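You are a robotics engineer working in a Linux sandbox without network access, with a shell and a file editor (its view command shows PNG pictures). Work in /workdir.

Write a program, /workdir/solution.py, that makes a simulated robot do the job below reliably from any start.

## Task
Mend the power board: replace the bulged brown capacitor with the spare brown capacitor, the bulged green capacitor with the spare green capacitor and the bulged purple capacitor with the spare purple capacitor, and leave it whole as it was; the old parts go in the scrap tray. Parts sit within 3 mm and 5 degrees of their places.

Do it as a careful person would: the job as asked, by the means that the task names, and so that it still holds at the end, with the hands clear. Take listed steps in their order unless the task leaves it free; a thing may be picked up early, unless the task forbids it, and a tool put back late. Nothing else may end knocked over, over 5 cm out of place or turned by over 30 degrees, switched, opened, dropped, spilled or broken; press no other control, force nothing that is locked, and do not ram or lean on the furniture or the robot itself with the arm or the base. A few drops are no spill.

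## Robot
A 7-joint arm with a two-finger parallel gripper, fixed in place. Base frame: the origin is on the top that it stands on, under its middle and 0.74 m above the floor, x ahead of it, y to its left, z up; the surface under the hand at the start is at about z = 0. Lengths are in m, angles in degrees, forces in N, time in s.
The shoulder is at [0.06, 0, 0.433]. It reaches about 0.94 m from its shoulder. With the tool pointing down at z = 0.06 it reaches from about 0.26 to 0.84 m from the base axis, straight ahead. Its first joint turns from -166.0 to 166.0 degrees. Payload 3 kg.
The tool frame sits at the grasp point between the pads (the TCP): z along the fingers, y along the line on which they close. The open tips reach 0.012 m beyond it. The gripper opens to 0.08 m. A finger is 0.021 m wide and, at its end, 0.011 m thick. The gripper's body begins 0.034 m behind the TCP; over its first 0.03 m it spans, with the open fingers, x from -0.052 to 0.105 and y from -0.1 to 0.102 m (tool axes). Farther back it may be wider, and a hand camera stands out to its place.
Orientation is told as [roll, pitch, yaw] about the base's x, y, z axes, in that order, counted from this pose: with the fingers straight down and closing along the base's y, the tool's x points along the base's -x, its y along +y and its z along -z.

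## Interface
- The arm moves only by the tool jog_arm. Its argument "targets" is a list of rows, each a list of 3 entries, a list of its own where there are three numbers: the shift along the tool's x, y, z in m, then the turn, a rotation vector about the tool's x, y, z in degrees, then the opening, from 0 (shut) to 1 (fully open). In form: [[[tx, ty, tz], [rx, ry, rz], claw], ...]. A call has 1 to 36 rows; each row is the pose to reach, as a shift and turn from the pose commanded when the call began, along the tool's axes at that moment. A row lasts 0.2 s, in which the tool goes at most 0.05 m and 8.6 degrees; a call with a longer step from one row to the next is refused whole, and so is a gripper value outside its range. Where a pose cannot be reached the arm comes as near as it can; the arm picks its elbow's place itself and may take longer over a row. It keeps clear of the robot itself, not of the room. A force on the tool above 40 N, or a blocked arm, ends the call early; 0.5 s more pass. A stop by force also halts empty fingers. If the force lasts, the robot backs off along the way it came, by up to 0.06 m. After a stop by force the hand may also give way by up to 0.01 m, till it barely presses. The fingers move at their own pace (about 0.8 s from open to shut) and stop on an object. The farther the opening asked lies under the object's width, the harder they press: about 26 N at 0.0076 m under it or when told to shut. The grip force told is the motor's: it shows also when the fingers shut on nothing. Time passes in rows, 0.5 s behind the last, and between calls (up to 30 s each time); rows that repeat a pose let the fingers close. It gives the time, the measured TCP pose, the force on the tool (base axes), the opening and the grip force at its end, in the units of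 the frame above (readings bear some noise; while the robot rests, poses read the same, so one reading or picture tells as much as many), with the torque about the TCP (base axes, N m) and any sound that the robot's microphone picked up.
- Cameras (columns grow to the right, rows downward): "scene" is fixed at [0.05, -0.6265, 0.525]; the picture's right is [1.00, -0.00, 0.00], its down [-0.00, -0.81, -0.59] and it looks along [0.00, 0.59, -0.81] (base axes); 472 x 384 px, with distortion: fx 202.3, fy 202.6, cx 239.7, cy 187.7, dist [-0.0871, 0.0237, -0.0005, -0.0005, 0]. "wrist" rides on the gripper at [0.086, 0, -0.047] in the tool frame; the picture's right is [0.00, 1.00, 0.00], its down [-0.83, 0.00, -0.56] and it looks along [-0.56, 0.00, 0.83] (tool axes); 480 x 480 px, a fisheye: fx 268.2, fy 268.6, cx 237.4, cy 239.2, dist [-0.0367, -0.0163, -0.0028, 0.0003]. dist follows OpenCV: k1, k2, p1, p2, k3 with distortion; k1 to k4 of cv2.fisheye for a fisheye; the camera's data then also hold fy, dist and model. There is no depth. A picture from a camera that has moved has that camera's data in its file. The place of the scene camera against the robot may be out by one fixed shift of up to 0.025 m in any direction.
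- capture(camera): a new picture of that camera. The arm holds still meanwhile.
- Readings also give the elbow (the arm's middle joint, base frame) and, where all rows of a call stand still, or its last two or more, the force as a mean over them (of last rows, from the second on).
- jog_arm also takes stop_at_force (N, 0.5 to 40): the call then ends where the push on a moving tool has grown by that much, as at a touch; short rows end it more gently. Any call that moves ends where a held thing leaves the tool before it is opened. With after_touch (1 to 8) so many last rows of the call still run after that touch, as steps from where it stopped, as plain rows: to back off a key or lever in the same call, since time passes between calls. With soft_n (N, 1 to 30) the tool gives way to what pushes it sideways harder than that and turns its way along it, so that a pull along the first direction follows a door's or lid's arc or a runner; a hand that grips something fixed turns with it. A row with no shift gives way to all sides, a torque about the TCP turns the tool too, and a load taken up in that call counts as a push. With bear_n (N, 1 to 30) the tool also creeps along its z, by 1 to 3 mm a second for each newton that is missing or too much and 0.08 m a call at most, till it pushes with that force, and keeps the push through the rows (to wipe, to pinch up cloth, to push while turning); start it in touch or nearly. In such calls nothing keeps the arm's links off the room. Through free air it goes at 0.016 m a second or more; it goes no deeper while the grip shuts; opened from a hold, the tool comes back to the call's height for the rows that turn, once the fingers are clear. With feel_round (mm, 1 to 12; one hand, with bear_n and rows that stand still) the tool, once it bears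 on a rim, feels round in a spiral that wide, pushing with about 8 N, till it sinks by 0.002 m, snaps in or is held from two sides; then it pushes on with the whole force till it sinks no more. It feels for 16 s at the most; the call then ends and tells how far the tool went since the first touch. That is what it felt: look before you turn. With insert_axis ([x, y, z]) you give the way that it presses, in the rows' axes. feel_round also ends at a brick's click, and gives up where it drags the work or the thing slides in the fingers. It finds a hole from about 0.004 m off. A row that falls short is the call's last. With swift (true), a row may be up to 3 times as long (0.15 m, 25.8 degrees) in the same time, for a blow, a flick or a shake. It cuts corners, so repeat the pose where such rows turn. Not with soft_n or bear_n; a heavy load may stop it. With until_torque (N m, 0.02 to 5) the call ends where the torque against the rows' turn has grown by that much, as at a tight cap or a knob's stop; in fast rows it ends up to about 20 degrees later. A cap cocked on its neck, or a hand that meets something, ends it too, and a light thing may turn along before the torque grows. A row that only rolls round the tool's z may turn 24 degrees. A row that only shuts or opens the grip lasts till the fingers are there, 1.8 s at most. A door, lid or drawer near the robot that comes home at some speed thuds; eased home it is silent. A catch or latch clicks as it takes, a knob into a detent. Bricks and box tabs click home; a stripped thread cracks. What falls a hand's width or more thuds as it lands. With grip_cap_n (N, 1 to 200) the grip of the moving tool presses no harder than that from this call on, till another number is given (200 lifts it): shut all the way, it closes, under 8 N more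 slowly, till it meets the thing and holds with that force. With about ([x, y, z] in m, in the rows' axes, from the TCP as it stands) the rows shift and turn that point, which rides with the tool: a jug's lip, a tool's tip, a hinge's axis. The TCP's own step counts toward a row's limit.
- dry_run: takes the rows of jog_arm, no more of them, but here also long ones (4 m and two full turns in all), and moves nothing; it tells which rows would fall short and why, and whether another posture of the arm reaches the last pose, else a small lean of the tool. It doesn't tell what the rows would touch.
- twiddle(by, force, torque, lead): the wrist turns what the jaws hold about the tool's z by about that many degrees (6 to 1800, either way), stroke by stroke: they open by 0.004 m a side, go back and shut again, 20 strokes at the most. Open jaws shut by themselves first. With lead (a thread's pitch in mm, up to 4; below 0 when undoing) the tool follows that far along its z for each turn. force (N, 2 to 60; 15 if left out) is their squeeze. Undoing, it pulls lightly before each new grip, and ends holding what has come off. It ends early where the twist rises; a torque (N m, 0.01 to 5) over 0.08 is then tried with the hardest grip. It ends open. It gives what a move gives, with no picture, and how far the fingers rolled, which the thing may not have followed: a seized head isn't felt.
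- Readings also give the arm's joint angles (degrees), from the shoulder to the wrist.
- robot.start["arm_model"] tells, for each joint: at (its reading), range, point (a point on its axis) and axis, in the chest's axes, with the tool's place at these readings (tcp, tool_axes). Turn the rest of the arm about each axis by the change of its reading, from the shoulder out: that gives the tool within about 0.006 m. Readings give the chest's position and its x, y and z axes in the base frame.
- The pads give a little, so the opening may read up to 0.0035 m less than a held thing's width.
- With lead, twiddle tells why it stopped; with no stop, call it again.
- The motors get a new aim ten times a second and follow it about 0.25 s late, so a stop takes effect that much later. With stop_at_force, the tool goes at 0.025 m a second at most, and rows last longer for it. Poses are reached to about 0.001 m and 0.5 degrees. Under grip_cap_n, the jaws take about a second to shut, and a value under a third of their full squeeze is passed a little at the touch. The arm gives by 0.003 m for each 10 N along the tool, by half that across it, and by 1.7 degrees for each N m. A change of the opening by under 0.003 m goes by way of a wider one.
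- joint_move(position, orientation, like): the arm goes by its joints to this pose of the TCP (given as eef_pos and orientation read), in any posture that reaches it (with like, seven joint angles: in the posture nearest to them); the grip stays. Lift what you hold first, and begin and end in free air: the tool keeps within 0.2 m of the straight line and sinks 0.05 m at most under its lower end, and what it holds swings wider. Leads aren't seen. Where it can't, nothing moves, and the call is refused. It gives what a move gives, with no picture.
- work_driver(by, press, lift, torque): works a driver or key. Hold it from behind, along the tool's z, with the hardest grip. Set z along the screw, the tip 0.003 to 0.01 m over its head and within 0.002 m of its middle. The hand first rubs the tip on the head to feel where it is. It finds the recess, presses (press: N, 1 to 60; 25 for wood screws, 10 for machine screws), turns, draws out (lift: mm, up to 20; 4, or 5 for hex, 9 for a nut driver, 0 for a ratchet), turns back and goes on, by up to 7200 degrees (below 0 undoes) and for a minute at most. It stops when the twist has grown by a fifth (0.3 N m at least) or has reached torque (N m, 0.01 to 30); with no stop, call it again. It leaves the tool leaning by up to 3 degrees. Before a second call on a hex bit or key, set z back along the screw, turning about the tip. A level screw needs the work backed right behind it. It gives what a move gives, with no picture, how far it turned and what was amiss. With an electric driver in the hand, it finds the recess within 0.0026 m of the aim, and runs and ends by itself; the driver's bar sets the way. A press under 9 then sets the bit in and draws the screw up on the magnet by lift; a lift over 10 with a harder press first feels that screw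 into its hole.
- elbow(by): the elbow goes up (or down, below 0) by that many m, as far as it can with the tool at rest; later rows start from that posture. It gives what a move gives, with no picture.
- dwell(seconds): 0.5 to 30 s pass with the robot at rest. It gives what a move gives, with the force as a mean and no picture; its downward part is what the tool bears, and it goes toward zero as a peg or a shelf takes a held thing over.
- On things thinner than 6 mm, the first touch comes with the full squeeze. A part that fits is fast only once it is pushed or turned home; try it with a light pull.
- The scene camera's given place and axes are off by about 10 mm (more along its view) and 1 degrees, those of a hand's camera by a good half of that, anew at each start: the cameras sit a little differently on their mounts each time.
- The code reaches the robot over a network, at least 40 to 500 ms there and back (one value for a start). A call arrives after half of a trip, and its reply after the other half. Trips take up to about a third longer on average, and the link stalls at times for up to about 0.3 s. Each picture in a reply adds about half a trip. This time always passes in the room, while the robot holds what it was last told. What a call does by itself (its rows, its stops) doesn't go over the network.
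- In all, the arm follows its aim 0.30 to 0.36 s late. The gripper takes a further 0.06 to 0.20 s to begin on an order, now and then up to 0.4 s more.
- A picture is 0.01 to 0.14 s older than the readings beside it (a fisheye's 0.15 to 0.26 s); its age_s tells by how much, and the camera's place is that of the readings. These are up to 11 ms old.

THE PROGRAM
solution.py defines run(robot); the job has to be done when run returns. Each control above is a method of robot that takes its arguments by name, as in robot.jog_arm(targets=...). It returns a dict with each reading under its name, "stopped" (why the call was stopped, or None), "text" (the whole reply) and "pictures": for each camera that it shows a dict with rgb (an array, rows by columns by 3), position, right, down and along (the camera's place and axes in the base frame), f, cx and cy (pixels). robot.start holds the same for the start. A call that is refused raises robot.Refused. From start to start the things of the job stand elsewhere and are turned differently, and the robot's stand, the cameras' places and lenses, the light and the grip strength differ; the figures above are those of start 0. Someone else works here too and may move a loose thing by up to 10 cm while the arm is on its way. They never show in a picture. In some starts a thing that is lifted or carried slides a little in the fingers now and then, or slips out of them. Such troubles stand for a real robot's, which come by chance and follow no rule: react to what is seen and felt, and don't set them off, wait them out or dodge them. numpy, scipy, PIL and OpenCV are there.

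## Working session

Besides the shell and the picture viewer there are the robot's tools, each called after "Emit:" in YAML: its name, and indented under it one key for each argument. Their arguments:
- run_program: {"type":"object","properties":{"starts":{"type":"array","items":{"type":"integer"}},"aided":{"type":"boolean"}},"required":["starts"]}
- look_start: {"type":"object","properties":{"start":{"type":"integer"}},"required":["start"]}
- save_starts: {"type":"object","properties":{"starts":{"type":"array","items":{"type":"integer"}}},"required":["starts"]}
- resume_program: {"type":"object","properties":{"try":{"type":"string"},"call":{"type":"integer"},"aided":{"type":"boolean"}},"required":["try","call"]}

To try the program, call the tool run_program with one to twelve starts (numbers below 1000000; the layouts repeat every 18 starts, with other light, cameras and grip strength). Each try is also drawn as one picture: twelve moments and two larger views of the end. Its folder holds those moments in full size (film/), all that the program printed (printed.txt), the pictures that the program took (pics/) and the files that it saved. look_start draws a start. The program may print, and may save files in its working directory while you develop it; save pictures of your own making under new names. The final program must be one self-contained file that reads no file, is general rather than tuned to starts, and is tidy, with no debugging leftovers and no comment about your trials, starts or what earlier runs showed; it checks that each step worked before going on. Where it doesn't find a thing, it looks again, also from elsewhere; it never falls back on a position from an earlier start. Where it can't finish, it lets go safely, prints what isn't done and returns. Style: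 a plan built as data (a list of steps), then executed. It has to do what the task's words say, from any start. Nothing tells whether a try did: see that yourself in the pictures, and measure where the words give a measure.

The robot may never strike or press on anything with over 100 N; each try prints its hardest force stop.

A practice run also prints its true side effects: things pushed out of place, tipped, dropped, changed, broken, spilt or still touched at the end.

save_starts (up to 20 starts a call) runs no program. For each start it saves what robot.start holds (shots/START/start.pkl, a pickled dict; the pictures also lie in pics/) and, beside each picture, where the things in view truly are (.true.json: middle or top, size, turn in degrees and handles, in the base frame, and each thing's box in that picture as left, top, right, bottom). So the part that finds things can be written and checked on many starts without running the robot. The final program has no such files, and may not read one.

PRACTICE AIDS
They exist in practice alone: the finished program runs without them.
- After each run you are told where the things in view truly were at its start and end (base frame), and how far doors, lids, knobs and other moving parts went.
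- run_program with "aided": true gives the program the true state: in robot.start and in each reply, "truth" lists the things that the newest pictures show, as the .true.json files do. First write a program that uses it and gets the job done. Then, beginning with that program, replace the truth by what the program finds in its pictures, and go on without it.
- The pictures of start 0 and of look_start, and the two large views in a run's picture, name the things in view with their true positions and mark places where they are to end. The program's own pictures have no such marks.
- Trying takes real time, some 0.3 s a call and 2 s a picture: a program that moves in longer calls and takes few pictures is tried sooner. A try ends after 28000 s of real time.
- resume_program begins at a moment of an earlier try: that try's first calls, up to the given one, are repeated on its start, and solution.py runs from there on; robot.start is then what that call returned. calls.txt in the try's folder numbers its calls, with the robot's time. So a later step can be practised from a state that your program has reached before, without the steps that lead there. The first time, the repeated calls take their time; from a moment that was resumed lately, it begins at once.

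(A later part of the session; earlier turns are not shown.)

View /workdir/v/b.png

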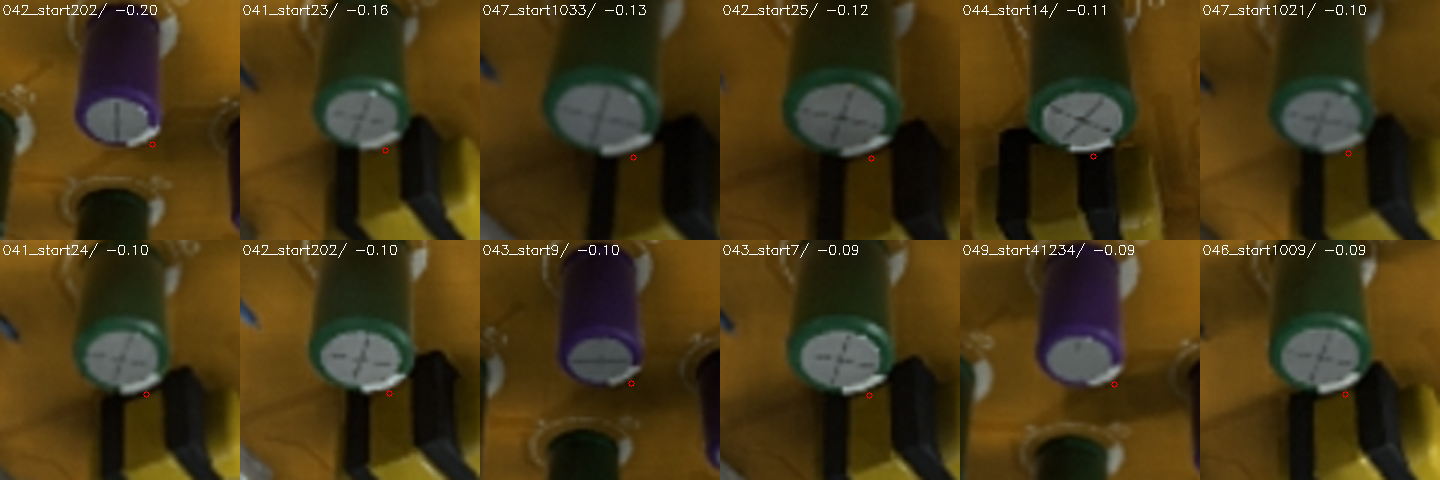

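```bash
cd /workdir/dev; wc -l s*.py; cat build.sh; cat s1_base.py s2_motion.py
```

```text
  125 s1_base.py
  279 s2_motion.py
  136 s3_picture.py
  149 s4_find.py
  217 s5_caps.py
  138 s6_hand.py
  111 s7_bench.py
  195 s8_eyes.py
  622 s9_job.py
   30 stripes.py
 2002 total
cd /workdir/dev
if [ "$1" = final ]; then cat s[1-9]_*.py > ../solution.py; else cat s[1-9]_*.py dbg2.py $1 > ../solution.py; fi
python -c "import ast;ast.parse(open('../solution.py').read());exec(open('../solution.py').read())"; wc -l ../solution.py
"""Mend the power board: swap its three bulged capacitors for the spares.

Lengths are in metres, angles in degrees, forces in newtons.  A pose is a pair
(position, axes) in the base frame, with the axes as the columns of a matrix.
"""
from dataclasses import dataclass, replace
from functools import lru_cache
from itertools import islice

import cv2
import numpy as np
from scipy import ndimage
from scipy.optimize import least_squares, minimize
from scipy.spatial.transform import Rotation


class Setback(Exception):
    """A step did not work out."""


class NoWay(Setback):
    """The arm cannot get to a pose."""


class Slipped(Setback):
    """What was held has left the fingers."""


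class Lost(Setback):
    """A thing was not found anywhere."""


# --------------------------------------------------------------------------- geometry

UP = np.array([0.0, 0.0, 1.0])
TOOL_DOWN = np.diag([-1.0, 1.0, -1.0])


def turn(axis, angle):
    return Rotation.from_euler(axis, angle, degrees=True).as_matrix()


def turn_vector(matrix):
    return Rotation.from_matrix(matrix).as_rotvec(degrees=True)


def turn_by(vector):
    return Rotation.from_rotvec(vector, degrees=True).as_matrix()


def level(heading):
    """The level unit vector with this heading."""
    return np.array([np.cos(np.radians(heading)), np.sin(np.radians(heading)), 0.0])


def heading_of(vector):
    return float(np.degrees(np.arctan2(vector[1], vector[0])))


def wrap(angle, period=360.0):
    return (angle + period / 2) % period - period / 2


def at_height(point, z):
    return np.array([point[0], point[1], z])


def apart(one, other):
    """The distance in plan."""
    return np.linalg.norm(one[..., :2] - other[..., :2], axis=-1)


def hand_axes(heading, tilt=0.0):
    """Tool axes with the camera towards `heading` and the fingers tilted from straight down towards it."""
    return turn("z", heading + 180) @ turn("y", tilt) @ TOOL_DOWN


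def axes_from_angles(angles):
    return turn("xyz", angles) @ TOOL_DOWN


def angles_from_axes(axes):
    m = axes @ TOOL_DOWN
    yaw = np.arctan2(m[1, 0], m[0, 0])
    rest = turn("z", -np.degrees(yaw)) @ m
    return np.degrees([np.arctan2(-rest[1, 2], rest[1, 1]), np.arctan2(-rest[2, 0], rest[0, 0]), yaw])


def between(start, end, step, turn_step=7.0):
    """Poses on the straight way from one pose (left out) to another."""
    shift, twist = end[0] - start[0], turn_vector(start[1].T @ end[1])
    count = max(1, int(np.ceil(max(np.linalg.norm(shift) / step, np.linalg.norm(twist) / turn_step))))
    return [(start[0] + shift * k / count, start[1] @ turn_by(twist * k / count)) for k in range(1, count + 1)]


def lattice(*ranges):
    return np.stack(np.meshgrid(*ranges, indexing="ij"), -1)


@dataclass
class Block:
    """An upright box, or with `rounding` equal to its half sizes an upright cylinder."""
    centre: np.ndarray
    heading: float
    half: tuple
    top: float
    bottom: float = -1.0
    rounding: float = 0.0

    def local(self, points):
        return (points[..., :2] - self.centre[:2]) @ turn("z", self.heading)[:2, :2]

    def world(self, points):
        return points @ turn("z", self.heading).T + at_height(self.centre, self.top)

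    def distance_in_plan(self, points):
        out = np.abs(self.local(points)) - self.half + self.rounding
        return np.linalg.norm(np.maximum(out, 0), axis=-1) + np.minimum(out.max(-1), 0) - self.rounding

    def distance(self, points):
        plan = self.distance_in_plan(points)
        rise = np.maximum(points[..., 2] - self.top, self.bottom - points[..., 2])
        return np.hypot(np.maximum(plan, 0), np.maximum(rise, 0)) + np.minimum(np.maximum(plan, rise), 0)


# --------------------------------------------------------------------------- the arm

FULL_OPENING = 0.08
FINGER_TIP = 0.012
FINGER_HALF_WIDTH = 0.0105
FINGER_PROFILE = ((FINGER_TIP, 0.011), (0.002, 0.012), (-0.0035, 0.022), (-0.012, 0.022), (-0.024, 0.027))
ROBOT_STAND = [
    Block(np.array([0.0, 0.05]), 0.0, (0.152, 0.177), 0.101),
    Block(np.array([0.02, 0.0]), 0.0, (0.115, 0.095), 0.24, rounding=0.07),
    Block(np.array([0.06, 0.0]), 0.0, (0.075, 0.075), 0.5, rounding=0.075),
]


def spheres(xs, ys, zs, radius):
    centres = lattice(xs, ys, zs).reshape(-1, 3)
    return np.column_stack([centres, np.full(len(centres), radius)])


HAND = np.vstack([
    spheres([-0.012, 0.012], np.linspace(-0.092, 0.092, 15), [-0.044], 0.012),
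    spheres([0.0], np.linspace(-0.074, 0.074, 7), [-0.072], 0.034),
    spheres([-0.037], [-0.015, 0.015], [-0.077, -0.1], 0.02),
    spheres([0.094], [0.0], [-0.057], 0.023),
    spheres([0.07], [0.0], [-0.082], 0.016),
    spheres([0.045], [0.0], [-0.1], 0.02),
    spheres([0.0], [0.0], [-0.125], 0.06),
    spheres([0.0], [0.0], [-0.18, -0.24], 0.07),
])
NO_LOAD = np.zeros((0, 4))


@lru_cache
def fingers(opening, count=3):
    """Points on the two fingers, in the tool frame."""
    across = np.linspace(-FINGER_HALF_WIDTH, FINGER_HALF_WIDTH, count)
    return np.vstack([spheres(across, side * (opening / 2 + np.linspace(0, thickness, count)), [z], 0.0)
                      for z, thickness in FINGER_PROFILE for side in (-1, 1)])


class Kinematics:
    """The arm's geometry; every method works on many postures at once."""

    def __init__(self, start):
        model, chest, origin = start["arm_model"], np.array(start["chest axes"]).T, np.array(start["chest position"])
        self.reference = np.array(model["at"])
        self.low, self.high = np.array(model["range"]).T
        self.points = np.array(model["point"]) @ chest.T + origin
        self.axes = np.array(model["axis"]) @ chest.T
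        self.axes /= np.linalg.norm(self.axes, axis=1, keepdims=True)
        self.tcp = chest @ model["tcp"] + origin
        self.tool = Rotation.from_matrix(chest @ np.array(model["tool_axes"]).T).as_matrix()

    def forward(self, postures):
        """TCP, tool axes, joint points and joint axes."""
        rotation, shift = np.tile(np.eye(3), (len(postures), 1, 1)), np.zeros((len(postures), 3))
        points, axes = [], []
        for point, axis, angle in zip(self.points, self.axes, (postures - self.reference).T):
            points.append(rotation @ point + shift)
            axes.append(rotation @ axis)
            rotation = rotation @ turn_by(angle[:, None] * axis)
            shift = points[-1] - rotation @ point
        return rotation @ self.tcp + shift, rotation @ self.tool, np.stack(points, 1), np.stack(axes, 1)

    def pose(self, posture):
        tcp, tool = self.forward(posture[None])[:2]
        return tcp[0], tool[0]

    def solve(self, postures, pose, rounds, centring=0.0):
        """Bring the postures to the pose by least joint motion; also tell which of them got there."""
        for done in range(rounds + 1):
            tcp, tool, points, axes = self.forward(postures)
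            error = np.hstack([pose[0] - tcp, 0.2 * np.radians(turn_vector(pose[1] @ tool.transpose(0, 2, 1)))])
            if done == rounds:
                return postures, np.linalg.norm(error, axis=1) < 5e-4
            rates = np.concatenate([np.cross(axes, tcp[:, None] - points), 0.2 * axes], 2)
            inverse = rates @ np.linalg.inv(rates.transpose(0, 2, 1) @ rates + 2e-5 * np.eye(6))
            push = np.maximum(self.low + 20 - postures, 0) - np.maximum(postures - self.high + 20, 0)
            push = np.radians(push) * (centring if done < rounds - 4 else 0.0)
            error -= np.einsum("njk,nj->nk", rates, push)
            change = np.degrees(np.einsum("njk,nk->nj", inverse, error) + push)
            change *= 25 / np.maximum(np.abs(change).max(1, keepdims=True), 25)
            postures = np.clip(postures + change, self.low, self.high)

    def postures_for(self, pose, present):
        """A spread of postures that reach the pose."""
        bearing = heading_of(pose[0] - self.points[0])
        seeds = [[bearing - swivel, 25, swivel, 130, forearm, 25, hand]
                 for swivel in (-30, 0, 30) for forearm in range(-150, 151, 50) for hand in (-160, -80, 0, 80)]
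        postures, reached = self.solve(np.vstack([present, seeds]), pose, 24, centring=0.3)
        postures = postures[reached & (np.abs(postures[:, 2]) < 100)]
        return postures[np.unique(np.round(postures / 12), axis=0, return_index=True)[1]]

    def strain(self, postures):
        """How awkward each posture is: joints near their ends, the elbow low or to the side."""
        room = np.minimum(postures - self.low, self.high - postures)
        elbow = self.forward(postures)[2][:, 3]
        swivel = np.abs(postures[:, 2]) / 60 + np.maximum(0.55 - elbow[:, 2], 0) * 10
        return (np.maximum(1 - room / 20, 0) ** 2).sum(1) * 3 + swivel + np.where(room.min(1) < 2.5, np.inf, 0)

    def body(self, postures, carried):
        """Sphere centres and radii of the hand, of the tool-frame spheres `carried`, and of wrist and forearm."""
        tcp, tool, points, _ = self.forward(postures)
        riding = np.vstack([HAND, carried])
        share = np.linspace(0, 1, 5)[:, None]
        forearm = points[:, None, 4] * (1 - share) + points[:, None, 3] * share
        centres = np.concatenate([tcp[:, None] + riding[:, :3] @ tool.transpose(0, 2, 1), forearm], 1)
        return centres, np.concatenate([riding[:, 3], [0.09, 0.09, 0.075, 0.075, 0.09]])


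class Arm:
    """Moves the robot.  `bench.distance(points)` tells how far points are from what stands about."""

    def __init__(self, robot, bench):
        self.robot, self.bench = robot, bench
        self.kinematics = Kinematics(robot.start)
        self.random = np.random.default_rng(0)
        self.load = NO_LOAD  # spheres (tool frame) that cover what is held, each as wide as that is
        self.blocked = []    # postures in which the arm met something
        self.jaws = min(robot.start["opening"], FULL_OPENING)
        self.read(robot.start)

    def read(self, reply, aim=None):
        """Take in a reply and see that the load is still held.  Rows count from the aim; a stop resets it."""
        self.position, self.axes = np.array(reply["eef_pos"]), axes_from_angles(reply["orientation"])
        self.posture, self.opening = np.array(reply["joint angles"]), reply["opening"]
        self.force = np.array(reply.get("mean force", reply["contact_force"]))
        self.stopped, self.heard = bool(reply["stopped"]), str(reply.get("heard") or "")
        self.aim = self.pose if aim is None or self.stopped or np.linalg.norm(aim[0] - self.position) > 0.004 else aim
        if len(self.load) and self.jaws == 0 and self.opening < 2 * self.load[0, 3] - 0.005:
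            self.load = NO_LOAD
            raise Slipped("the fingers are empty")

    @property
    def pose(self):
        return self.position, self.axes

    # ---- planning

    def gaps(self, postures, opening=None):
        """Least distance to anything for each posture: of hand and arm, and of the fingers with their load."""
        carried = np.vstack([fingers(self.opening if opening is None else opening), self.load])
        centres, radii = self.kinematics.body(postures, carried)
        gap = self.bench.distance(centres) - radii
        for block in ROBOT_STAND:
            gap[:, :-3] = np.minimum(gap[:, :-3], block.distance(centres[:, :-3]) - radii[:-3])
        for posture in self.blocked:
            gap[:, 0] = np.minimum(gap[:, 0], (np.abs(postures - posture)[:, :4].max(1) - 4) / 500)
        front = np.zeros(len(radii), bool)
        front[len(HAND):len(HAND) + len(carried)] = True
        return gap[:, ~front].min(1), gap[:, front].min(1)

    def options(self, way, opening=None, margin=0.004):
        """Postures, with their costs and best first, from which the tool can be jogged along a list of poses."""
        starts = self.kinematics.postures_for(way[0], self.posture)
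        if not len(starts):
            return []
        postures, worst = starts, self.kinematics.strain(starts)
        body, front = self.gaps(starts, opening)
        worst[front < 0.006] = np.inf
        for start, end in zip(way, way[1:]):
            for pose in between(start, end, 0.015):
                postures, reached = self.kinematics.solve(postures, pose, 3)
                worst = np.maximum(worst, np.where(reached, self.kinematics.strain(postures), np.inf))
                body = np.minimum(body, self.gaps(postures, opening)[0])
        cost = worst + np.abs(starts - self.posture).max(1) / 150 + np.maximum(1 - body / 0.025, 0) * 2
        cost[body < margin] = np.inf
        return [(cost[k], starts[k]) for k in np.argsort(cost) if np.isfinite(cost[k])]

    def route_gap(self, route):
        """The least clearance along straight joint motions, with less asked close to the two ends."""
        postures = np.vstack([np.linspace(a, b, int(np.abs(b - a).max() / 3) + 2) for a, b in zip(route, route[1:])])
        gap = np.minimum(*self.gaps(postures))
        from_start, from_end = (np.abs(postures - end).max(1) for end in (route[0], route[-1]))
        wanted = np.minimum(0.02, np.minimum(0.7 * gap[0] + from_start * 3e-4, 0.7 * gap[-1] + from_end * 3e-4))
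        return (gap - wanted + 1e-3).min()

    def raised(self, posture, rise):
        position, axes = self.kinematics.pose(posture)
        outward = level(heading_of(position)) * rise * self.random.uniform(0, 0.6)
        return self.kinematics.solve(posture[None], (position + rise * UP + outward, axes), 8)[0][0]

    def route_to(self, goal, direct):
        routes = [[self.posture, goal]] if direct else []
        for rise in np.linspace(0.03, 0.3, 12):
            first, last = self.raised(self.posture, rise), self.raised(goal, rise)
            middle = self.raised((first + last) / 2 + self.random.normal(0, rise * 40, 7), rise / 2)
            routes += [[self.posture, self.raised((self.posture + goal) / 2, rise), goal],
                       [self.posture, first, last, goal], [self.posture, first, middle, last, goal]]
        if len(self.load):
            routes.sort(key=self.overhang)
        return next((route for route in routes if self.route_gap(route) > 0), None)

    def overhang(self, route):
        """How far a route takes the load out over the floor."""
        postures = np.vstack([np.linspace(a, b, 12) for a, b in zip(route, route[1:])])
        return max(self.bench.table.distance_in_plan(self.kinematics.forward(postures)[0]).max(), 0.0)

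    # ---- moving

    def swing(self, posture, pose=None, splits=2):
        """One straight joint motion, in halves if the robot refuses it whole; tell whether it was made."""
        aim = pose or self.kinematics.pose(posture)
        try:
            self.read(self.robot.joint_move(position=aim[0].tolist(), orientation=angles_from_axes(aim[1]).tolist(),
                                            like=posture.tolist()), aim)
        except self.robot.Refused:
            return (splits > 0 and self.swing((self.posture + posture) / 2, None, splits - 1)
                    and (self.stopped or self.swing(posture, aim, splits - 1)))
        return True

    def travel(self, goal, pose):
        """Go through free air to the posture that holds the pose; tell whether the arm got there."""
        for attempt in range(3):
            route = self.route_to(goal, direct=attempt == 0)
            if route is None:
                return False
            stops = [stop for a, b in zip(route, route[1:])
                     for stop in np.linspace(a, b, int(np.abs(b - a).max() / 70) + 2)[1:]]
            for stop in stops:
                before, last = self.posture, stop is stops[-1]
                if not self.swing(stop, pose if last else None):
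                    break
                if self.stopped:
                    self.rest()
                    self.blocked.append(self.posture)
                    self.swing(before)
                    raise Setback("the arm was stopped on its way")
                if last:
                    return True
                if np.abs(self.posture - stop).max() > 10:
                    break
        return False

    def rows(self, poses):
        origin, frame = self.aim
        return [[(frame.T @ (position - origin)).tolist(), turn_vector(frame.T @ axes).tolist(),
                 self.jaws / FULL_OPENING] for position, axes in poses]

    def shortfall(self, poses):
        """Why the tool would not get along these poses; empty if it would."""
        return str(self.robot.dry_run(targets=self.rows(poses)).get("would fall short") or "")

    def can_hold(self, pose):
        """Whether some posture holds the tool at the pose, clear of the robot itself."""
        shortfall = self.shortfall([pose])
        return not shortfall or "another posture" in shortfall

    def reach(self, ways, opening=None, margin=0.004):
        """Go to the start of the best of several (penalty, list of poses); return that one's index."""
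        ranked = sorted((cost + penalty, index, rank, posture) for index, (penalty, way) in enumerate(ways)
                        for rank, (cost, posture) in enumerate(self.options(way, opening, margin)[:3]))
        held = lru_cache(lambda index: self.can_hold(ways[index][1][-1]))
        for _, index, _, posture in islice((entry for entry in ranked if held(entry[1])), 8):
            way = ways[index][1]
            if self.travel(posture, way[0]) and (len(way) == 1 or not self.shortfall(way[1:])):
                return index
        raise NoWay("the arm finds no clear way there")

    def jog(self, position, axes=None, step=0.03, **options):
        """Move the tool straight to a pose; tell whether it got there unhindered."""
        goal = (np.asarray(position, float), self.aim[1] if axes is None else axes)
        while True:
            poses = between(self.aim, goal, step)
            self.read(self.robot.jog_arm(targets=self.rows(poses[:36]), **options), poses[:36][-1])
            if self.stopped or len(poses) <= 36:
                return not self.stopped and np.linalg.norm(self.position - goal[0]) < 0.005

    def set_jaws(self, opening, **options):
        self.jaws = min(opening, FULL_OPENING)
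        self.read(self.robot.jog_arm(targets=self.rows([self.aim]), **options), self.aim)

    def bear_down(self, force, **options):
        """Push along the tool with this force."""
        self.read(self.robot.jog_arm(targets=self.rows([self.aim] * 3), bear_n=force, **options))

    def rest(self):
        self.read(self.robot.dwell(seconds=0.5), self.aim)
```

```bash
cd /workdir/dev; cat s8_eyes.py
```

```text
# --------------------------------------------------------------------------- looking

ALL_ROUND = np.arange(0, 360, 45)
OLD, SPARE = "bulged", "spare"


class Eyes:
    """Takes the pictures and keeps the bench up to date with them."""

    def __init__(self, robot, arm, bench):
        self.robot, self.arm, self.bench = robot, arm, bench
        self.camera = Camera(robot.start["pictures"]["wrist"], arm.pose)
        self.overview = []

    def picture(self):
        self.arm.rest()
        rgb = self.robot.capture(camera="wrist")["pictures"]["wrist"]["rgb"]
        return Picture(rgb, self.camera, self.arm.pose, self.arm.opening)

    def blindness(self, target, pose):
        """The penalty for a tool pose from which the camera would not see the target."""
        return 5.0 * self.bench.hides(target, pose[0] + pose[1] @ self.camera.offset)

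    def look(self, target, distance, tilt, headings=ALL_ROUND):
        """A list with a picture of the target from one of the headings; empty if the arm gets to none."""
        sight = self.camera.offset + self.camera.axes[:, 2] * distance
        poses = [(target - axes @ sight, axes) for axes in (hand_axes(heading, tilt) for heading in headings)]
        try:
            self.arm.reach([(self.blindness(target, pose), [pose]) for pose in poses])
        except NoWay:
            return []
        return [self.picture()]

    def survey(self, shift=0.0):
        """Three pictures from high above the working part of the table."""
        targets = [self.bench.from_edge(along + shift, 0.2 - shift / 2) for along in (0.48, 0.3, 0.68)]
        self.overview = [picture for target in targets
                         for picture in self.look(target, 0.45, 28, heading_of(target) + np.arange(90, 271, 45))]
        return self.overview

    # ---- the large things

    def find_large_things(self, pictures):
        bench = self.bench
        bench.table = find_table(pictures) or bench.table
        bench.table = fit_rim(pictures, MAT, bench.table, sides=((1, -1),), count=120)[0]
        bench.leaflet = find_leaflet(pictures, bench.table) or bench.leaflet
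        for slab in (BOARD, FOAM, TRAY):
            block = find_slab(pictures, slab)
            if block:
                bench.slabs[slab] = block
        return bench.leaflet is not None and len(bench.slabs) == 3

    def board_views(self, wishes=((0.25, 34, 180), (0.2, 15, 270), (0.19, 20, 90), (0.2, 0, 0), (0.17, 10, 200))):
        board = self.bench.slabs[BOARD]
        return [picture for distance, tilt, heading in wishes
                for picture in self.look(board.world(np.zeros(3)), distance, tilt,
                                         board.heading + heading + np.array([0, -20, 20]))]

    def orient_board(self, pictures):
        """Tell the board's two ends apart by where its capacitors stand."""
        def standing(board):
            return sum(top_tint(pictures, kind, board.world(np.array([*socket, kind.length])))[1] > -0.42
                       for kind in KINDS for socket in kind.sockets)

        board = self.bench.slabs[BOARD]
        self.bench.slabs[BOARD] = max(board, replace(board, heading=board.heading + 180), key=standing)

    def track(self, slab, picture):
        """Follow a slab that should be about where it was; tell whether it is."""
        block = self.bench.slabs[slab]
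        if slab is TRAY:
            floor = replace(block, half=np.array(TRAY.half) - 0.008, top=TRAY_FLOOR)
            return picture.sample(picture.mask("mat"), rim_of(floor)[0]).mean() < 0.1
        fitted, agree = fit_rim([picture], slab, block)
        if agree.reshape(2, 2).sum(1).min() >= 7:
            block = fitted
        points, outward = rim_of(block)
        astray = (picture.sample(picture.mask(slab.shade), points + 0.007 * outward)
                  + picture.sample(picture.mask("mat"), points - 0.005 * outward))
        there = agree.sum() >= 15 and astray.sum() < 14
        if there:
            self.bench.slabs[slab] = block
        return there

    def track_edge(self, point):
        """Correct the table's front edge by what the camera shows of it near a point; return the shift."""
        picture, table, outward = self.picture(), self.bench.table, -level(self.bench.inward)
        points = point + np.outer(np.linspace(-0.08, 0.08, 30), level(table.heading))
        pixels, _, found = rim_hits(picture, MAT, points, np.tile(outward, (30, 1)), 50)
        shifts = (picture.on_plane(pixels[found], 0.0) - points[found]) @ outward
        if len(shifts) < 8 or (np.abs(shifts - np.median(shifts)) < 0.003).sum() < 8:
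            raise Setback("the table's edge does not show")
        shift = outward * np.median(shifts)
        self.bench.table = replace(table, centre=table.centre[:2] + shift[:2])
        return shift

    def find_again(self, slab):
        """Look for a slab that is no longer where it was."""
        last = self.bench.slabs[slab]
        for shift in (None, 0.0, 0.08):
            pictures = self.look(last.world(np.zeros(3)), 0.32, 28) if shift is None else self.survey(shift)
            block = find_slab(pictures, slab)
            if block:
                self.bench.slabs[slab] = replace(block, heading=last.heading + wrap(block.heading - last.heading, 180))
                if slab is BOARD:
                    self.orient_board(pictures)
                return
        raise Setback(f"the {slab.shade} is not to be seen")

    # ---- loose capacitors

    def could_be(self, name, can, in_tray):
        """Whether a body lies within reach and is none of the other capacitors."""
        bench = self.bench
        known = [other.centre for key, other in bench.loose.items() if key != name]
        known += [bench.socket(kind, index) for kind in KINDS for index in (0, 1) if (kind, index) not in bench.emptied]
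        return (bench.within_reach(can.centre) and (in_tray or bench.slabs[TRAY].distance_in_plan(can.centre) > 0)
                and all(apart(can.centre, place) > 1.3 * can.kind.radius for place in known))

    def well_seen(self, can, quality, least):
        """Whether a fit is good enough.  One that stands at an open socket shows little of its own colour."""
        at_socket = any(apart(can.centre, self.bench.socket(*socket)) < 0.004 for socket in self.bench.emptied)
        return quality > (0.02 if at_socket and can.standing else least)

    def inspect(self, name, point, in_tray=False):
        """Look closely, from above and from aside, for a capacitor near a point; None if it isn't there."""
        bench, kind = self.bench, name[1]
        floor = bench.floor_under(point)
        pictures = self.look(at_height(point, floor), 0.18, 34) or self.look(at_height(point, floor), 0.22, 15)
        nearby = leads(pictures, kind, lambda points: bench.within_reach(points) & (apart(points, point) < 0.13), floor)
        nearby = [lead for lead in nearby if self.could_be(name, Can(kind, lead, UP), in_tray)][:4]
        if not nearby:
            return None
        pictures += self.look(nearby[0], 0.15, 5, heading_of(self.arm.axes[:, 0]) + np.array([90, -90, 45, -45, 0]))
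        for lead in nearby:
            showing = [picture for picture in pictures if picture.shows(lead)] or pictures[:1]
            heights = {bench.floor_under(lead + level(heading) * 0.015) for heading in ALL_ROUND}
            can, quality = fit_can(showing, ways_to_rest(kind, pictures[0], lead, heights))
            if self.well_seen(can, quality, 0.3) and self.could_be(name, can, in_tray):
                return right_way_round(showing, can)
        return None

    def places_to_search(self, kind, near):
        """Where to look for a loose capacitor: first where it was, then wherever fresh overviews show something."""
        bench = self.bench
        yield from [near] if near is not None else leads(self.overview, kind, bench.on_open_table)[:2]
        for shift in (0.0, 0.08):
            yield from leads(self.survey(shift), kind, bench.on_open_table)[:3]
            yield from (bench.slabs[slab].world(np.zeros(3)) for slab in (BOARD, TRAY))

    def find_loose(self, name, near=None):
        self.bench.loose.pop(name, None)
        for count, point in enumerate(self.places_to_search(name[1], near)):
            can = self.inspect(name, point, in_tray=name[0] == OLD or count > 3)
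            if can:
                self.bench.loose[name] = can
                return can
        raise Lost(f"the {name[0]} {name[1].colour} capacitor is not to be seen")

    def from_aside(self, can, heading):
        """A list with a picture of a capacitor's side, from as low as the arm gets."""
        headings = heading + np.array([0, -25, 25])
        return self.look(can.centre, 0.15, -20, headings) or self.look(can.centre, 0.14, -3, headings)

    def find_stripe(self, name):
        """Look at a loose capacitor from its sides for the stripe that marks its negative leg."""
        can = self.bench.loose[name]
        headings = heading_of(side_of(can.axis)) + np.array([0, 120, 240] if can.standing else [0, 180])
        pictures = [picture for heading in headings for picture in self.from_aside(can, heading)]
        seen = pictures and self.confirm(name, pictures)
        if seen:
            seen.stripe = stripe_of(pictures, seen)
        return seen

    def stripe_points(self, can, heading):
        """Whether the stripe of a standing capacitor is towards this heading rather than away from it."""
        pictures = []
        for side in (heading, heading + 180):
            pictures += self.from_aside(can, side)
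            if pictures and stripe_of(pictures, can) @ level(heading) > 0.7:
                return True
        return not pictures or stripe_of(pictures, can) @ level(heading) > 0

    def confirm(self, name, pictures=None):
        """A loose capacitor as the pictures, or else a new one, show it; None if it is no longer where it was."""
        can = self.bench.loose[name]
        seen, quality = fit_can(pictures or [self.picture()], [can])
        unmoved = apart(seen.centre, can.centre) < 0.008 and seen.axis @ can.axis > 0.94
        if not (unmoved and self.well_seen(seen, quality, 0.1)):
            return None
        self.bench.loose[name] = seen
        return seen
```

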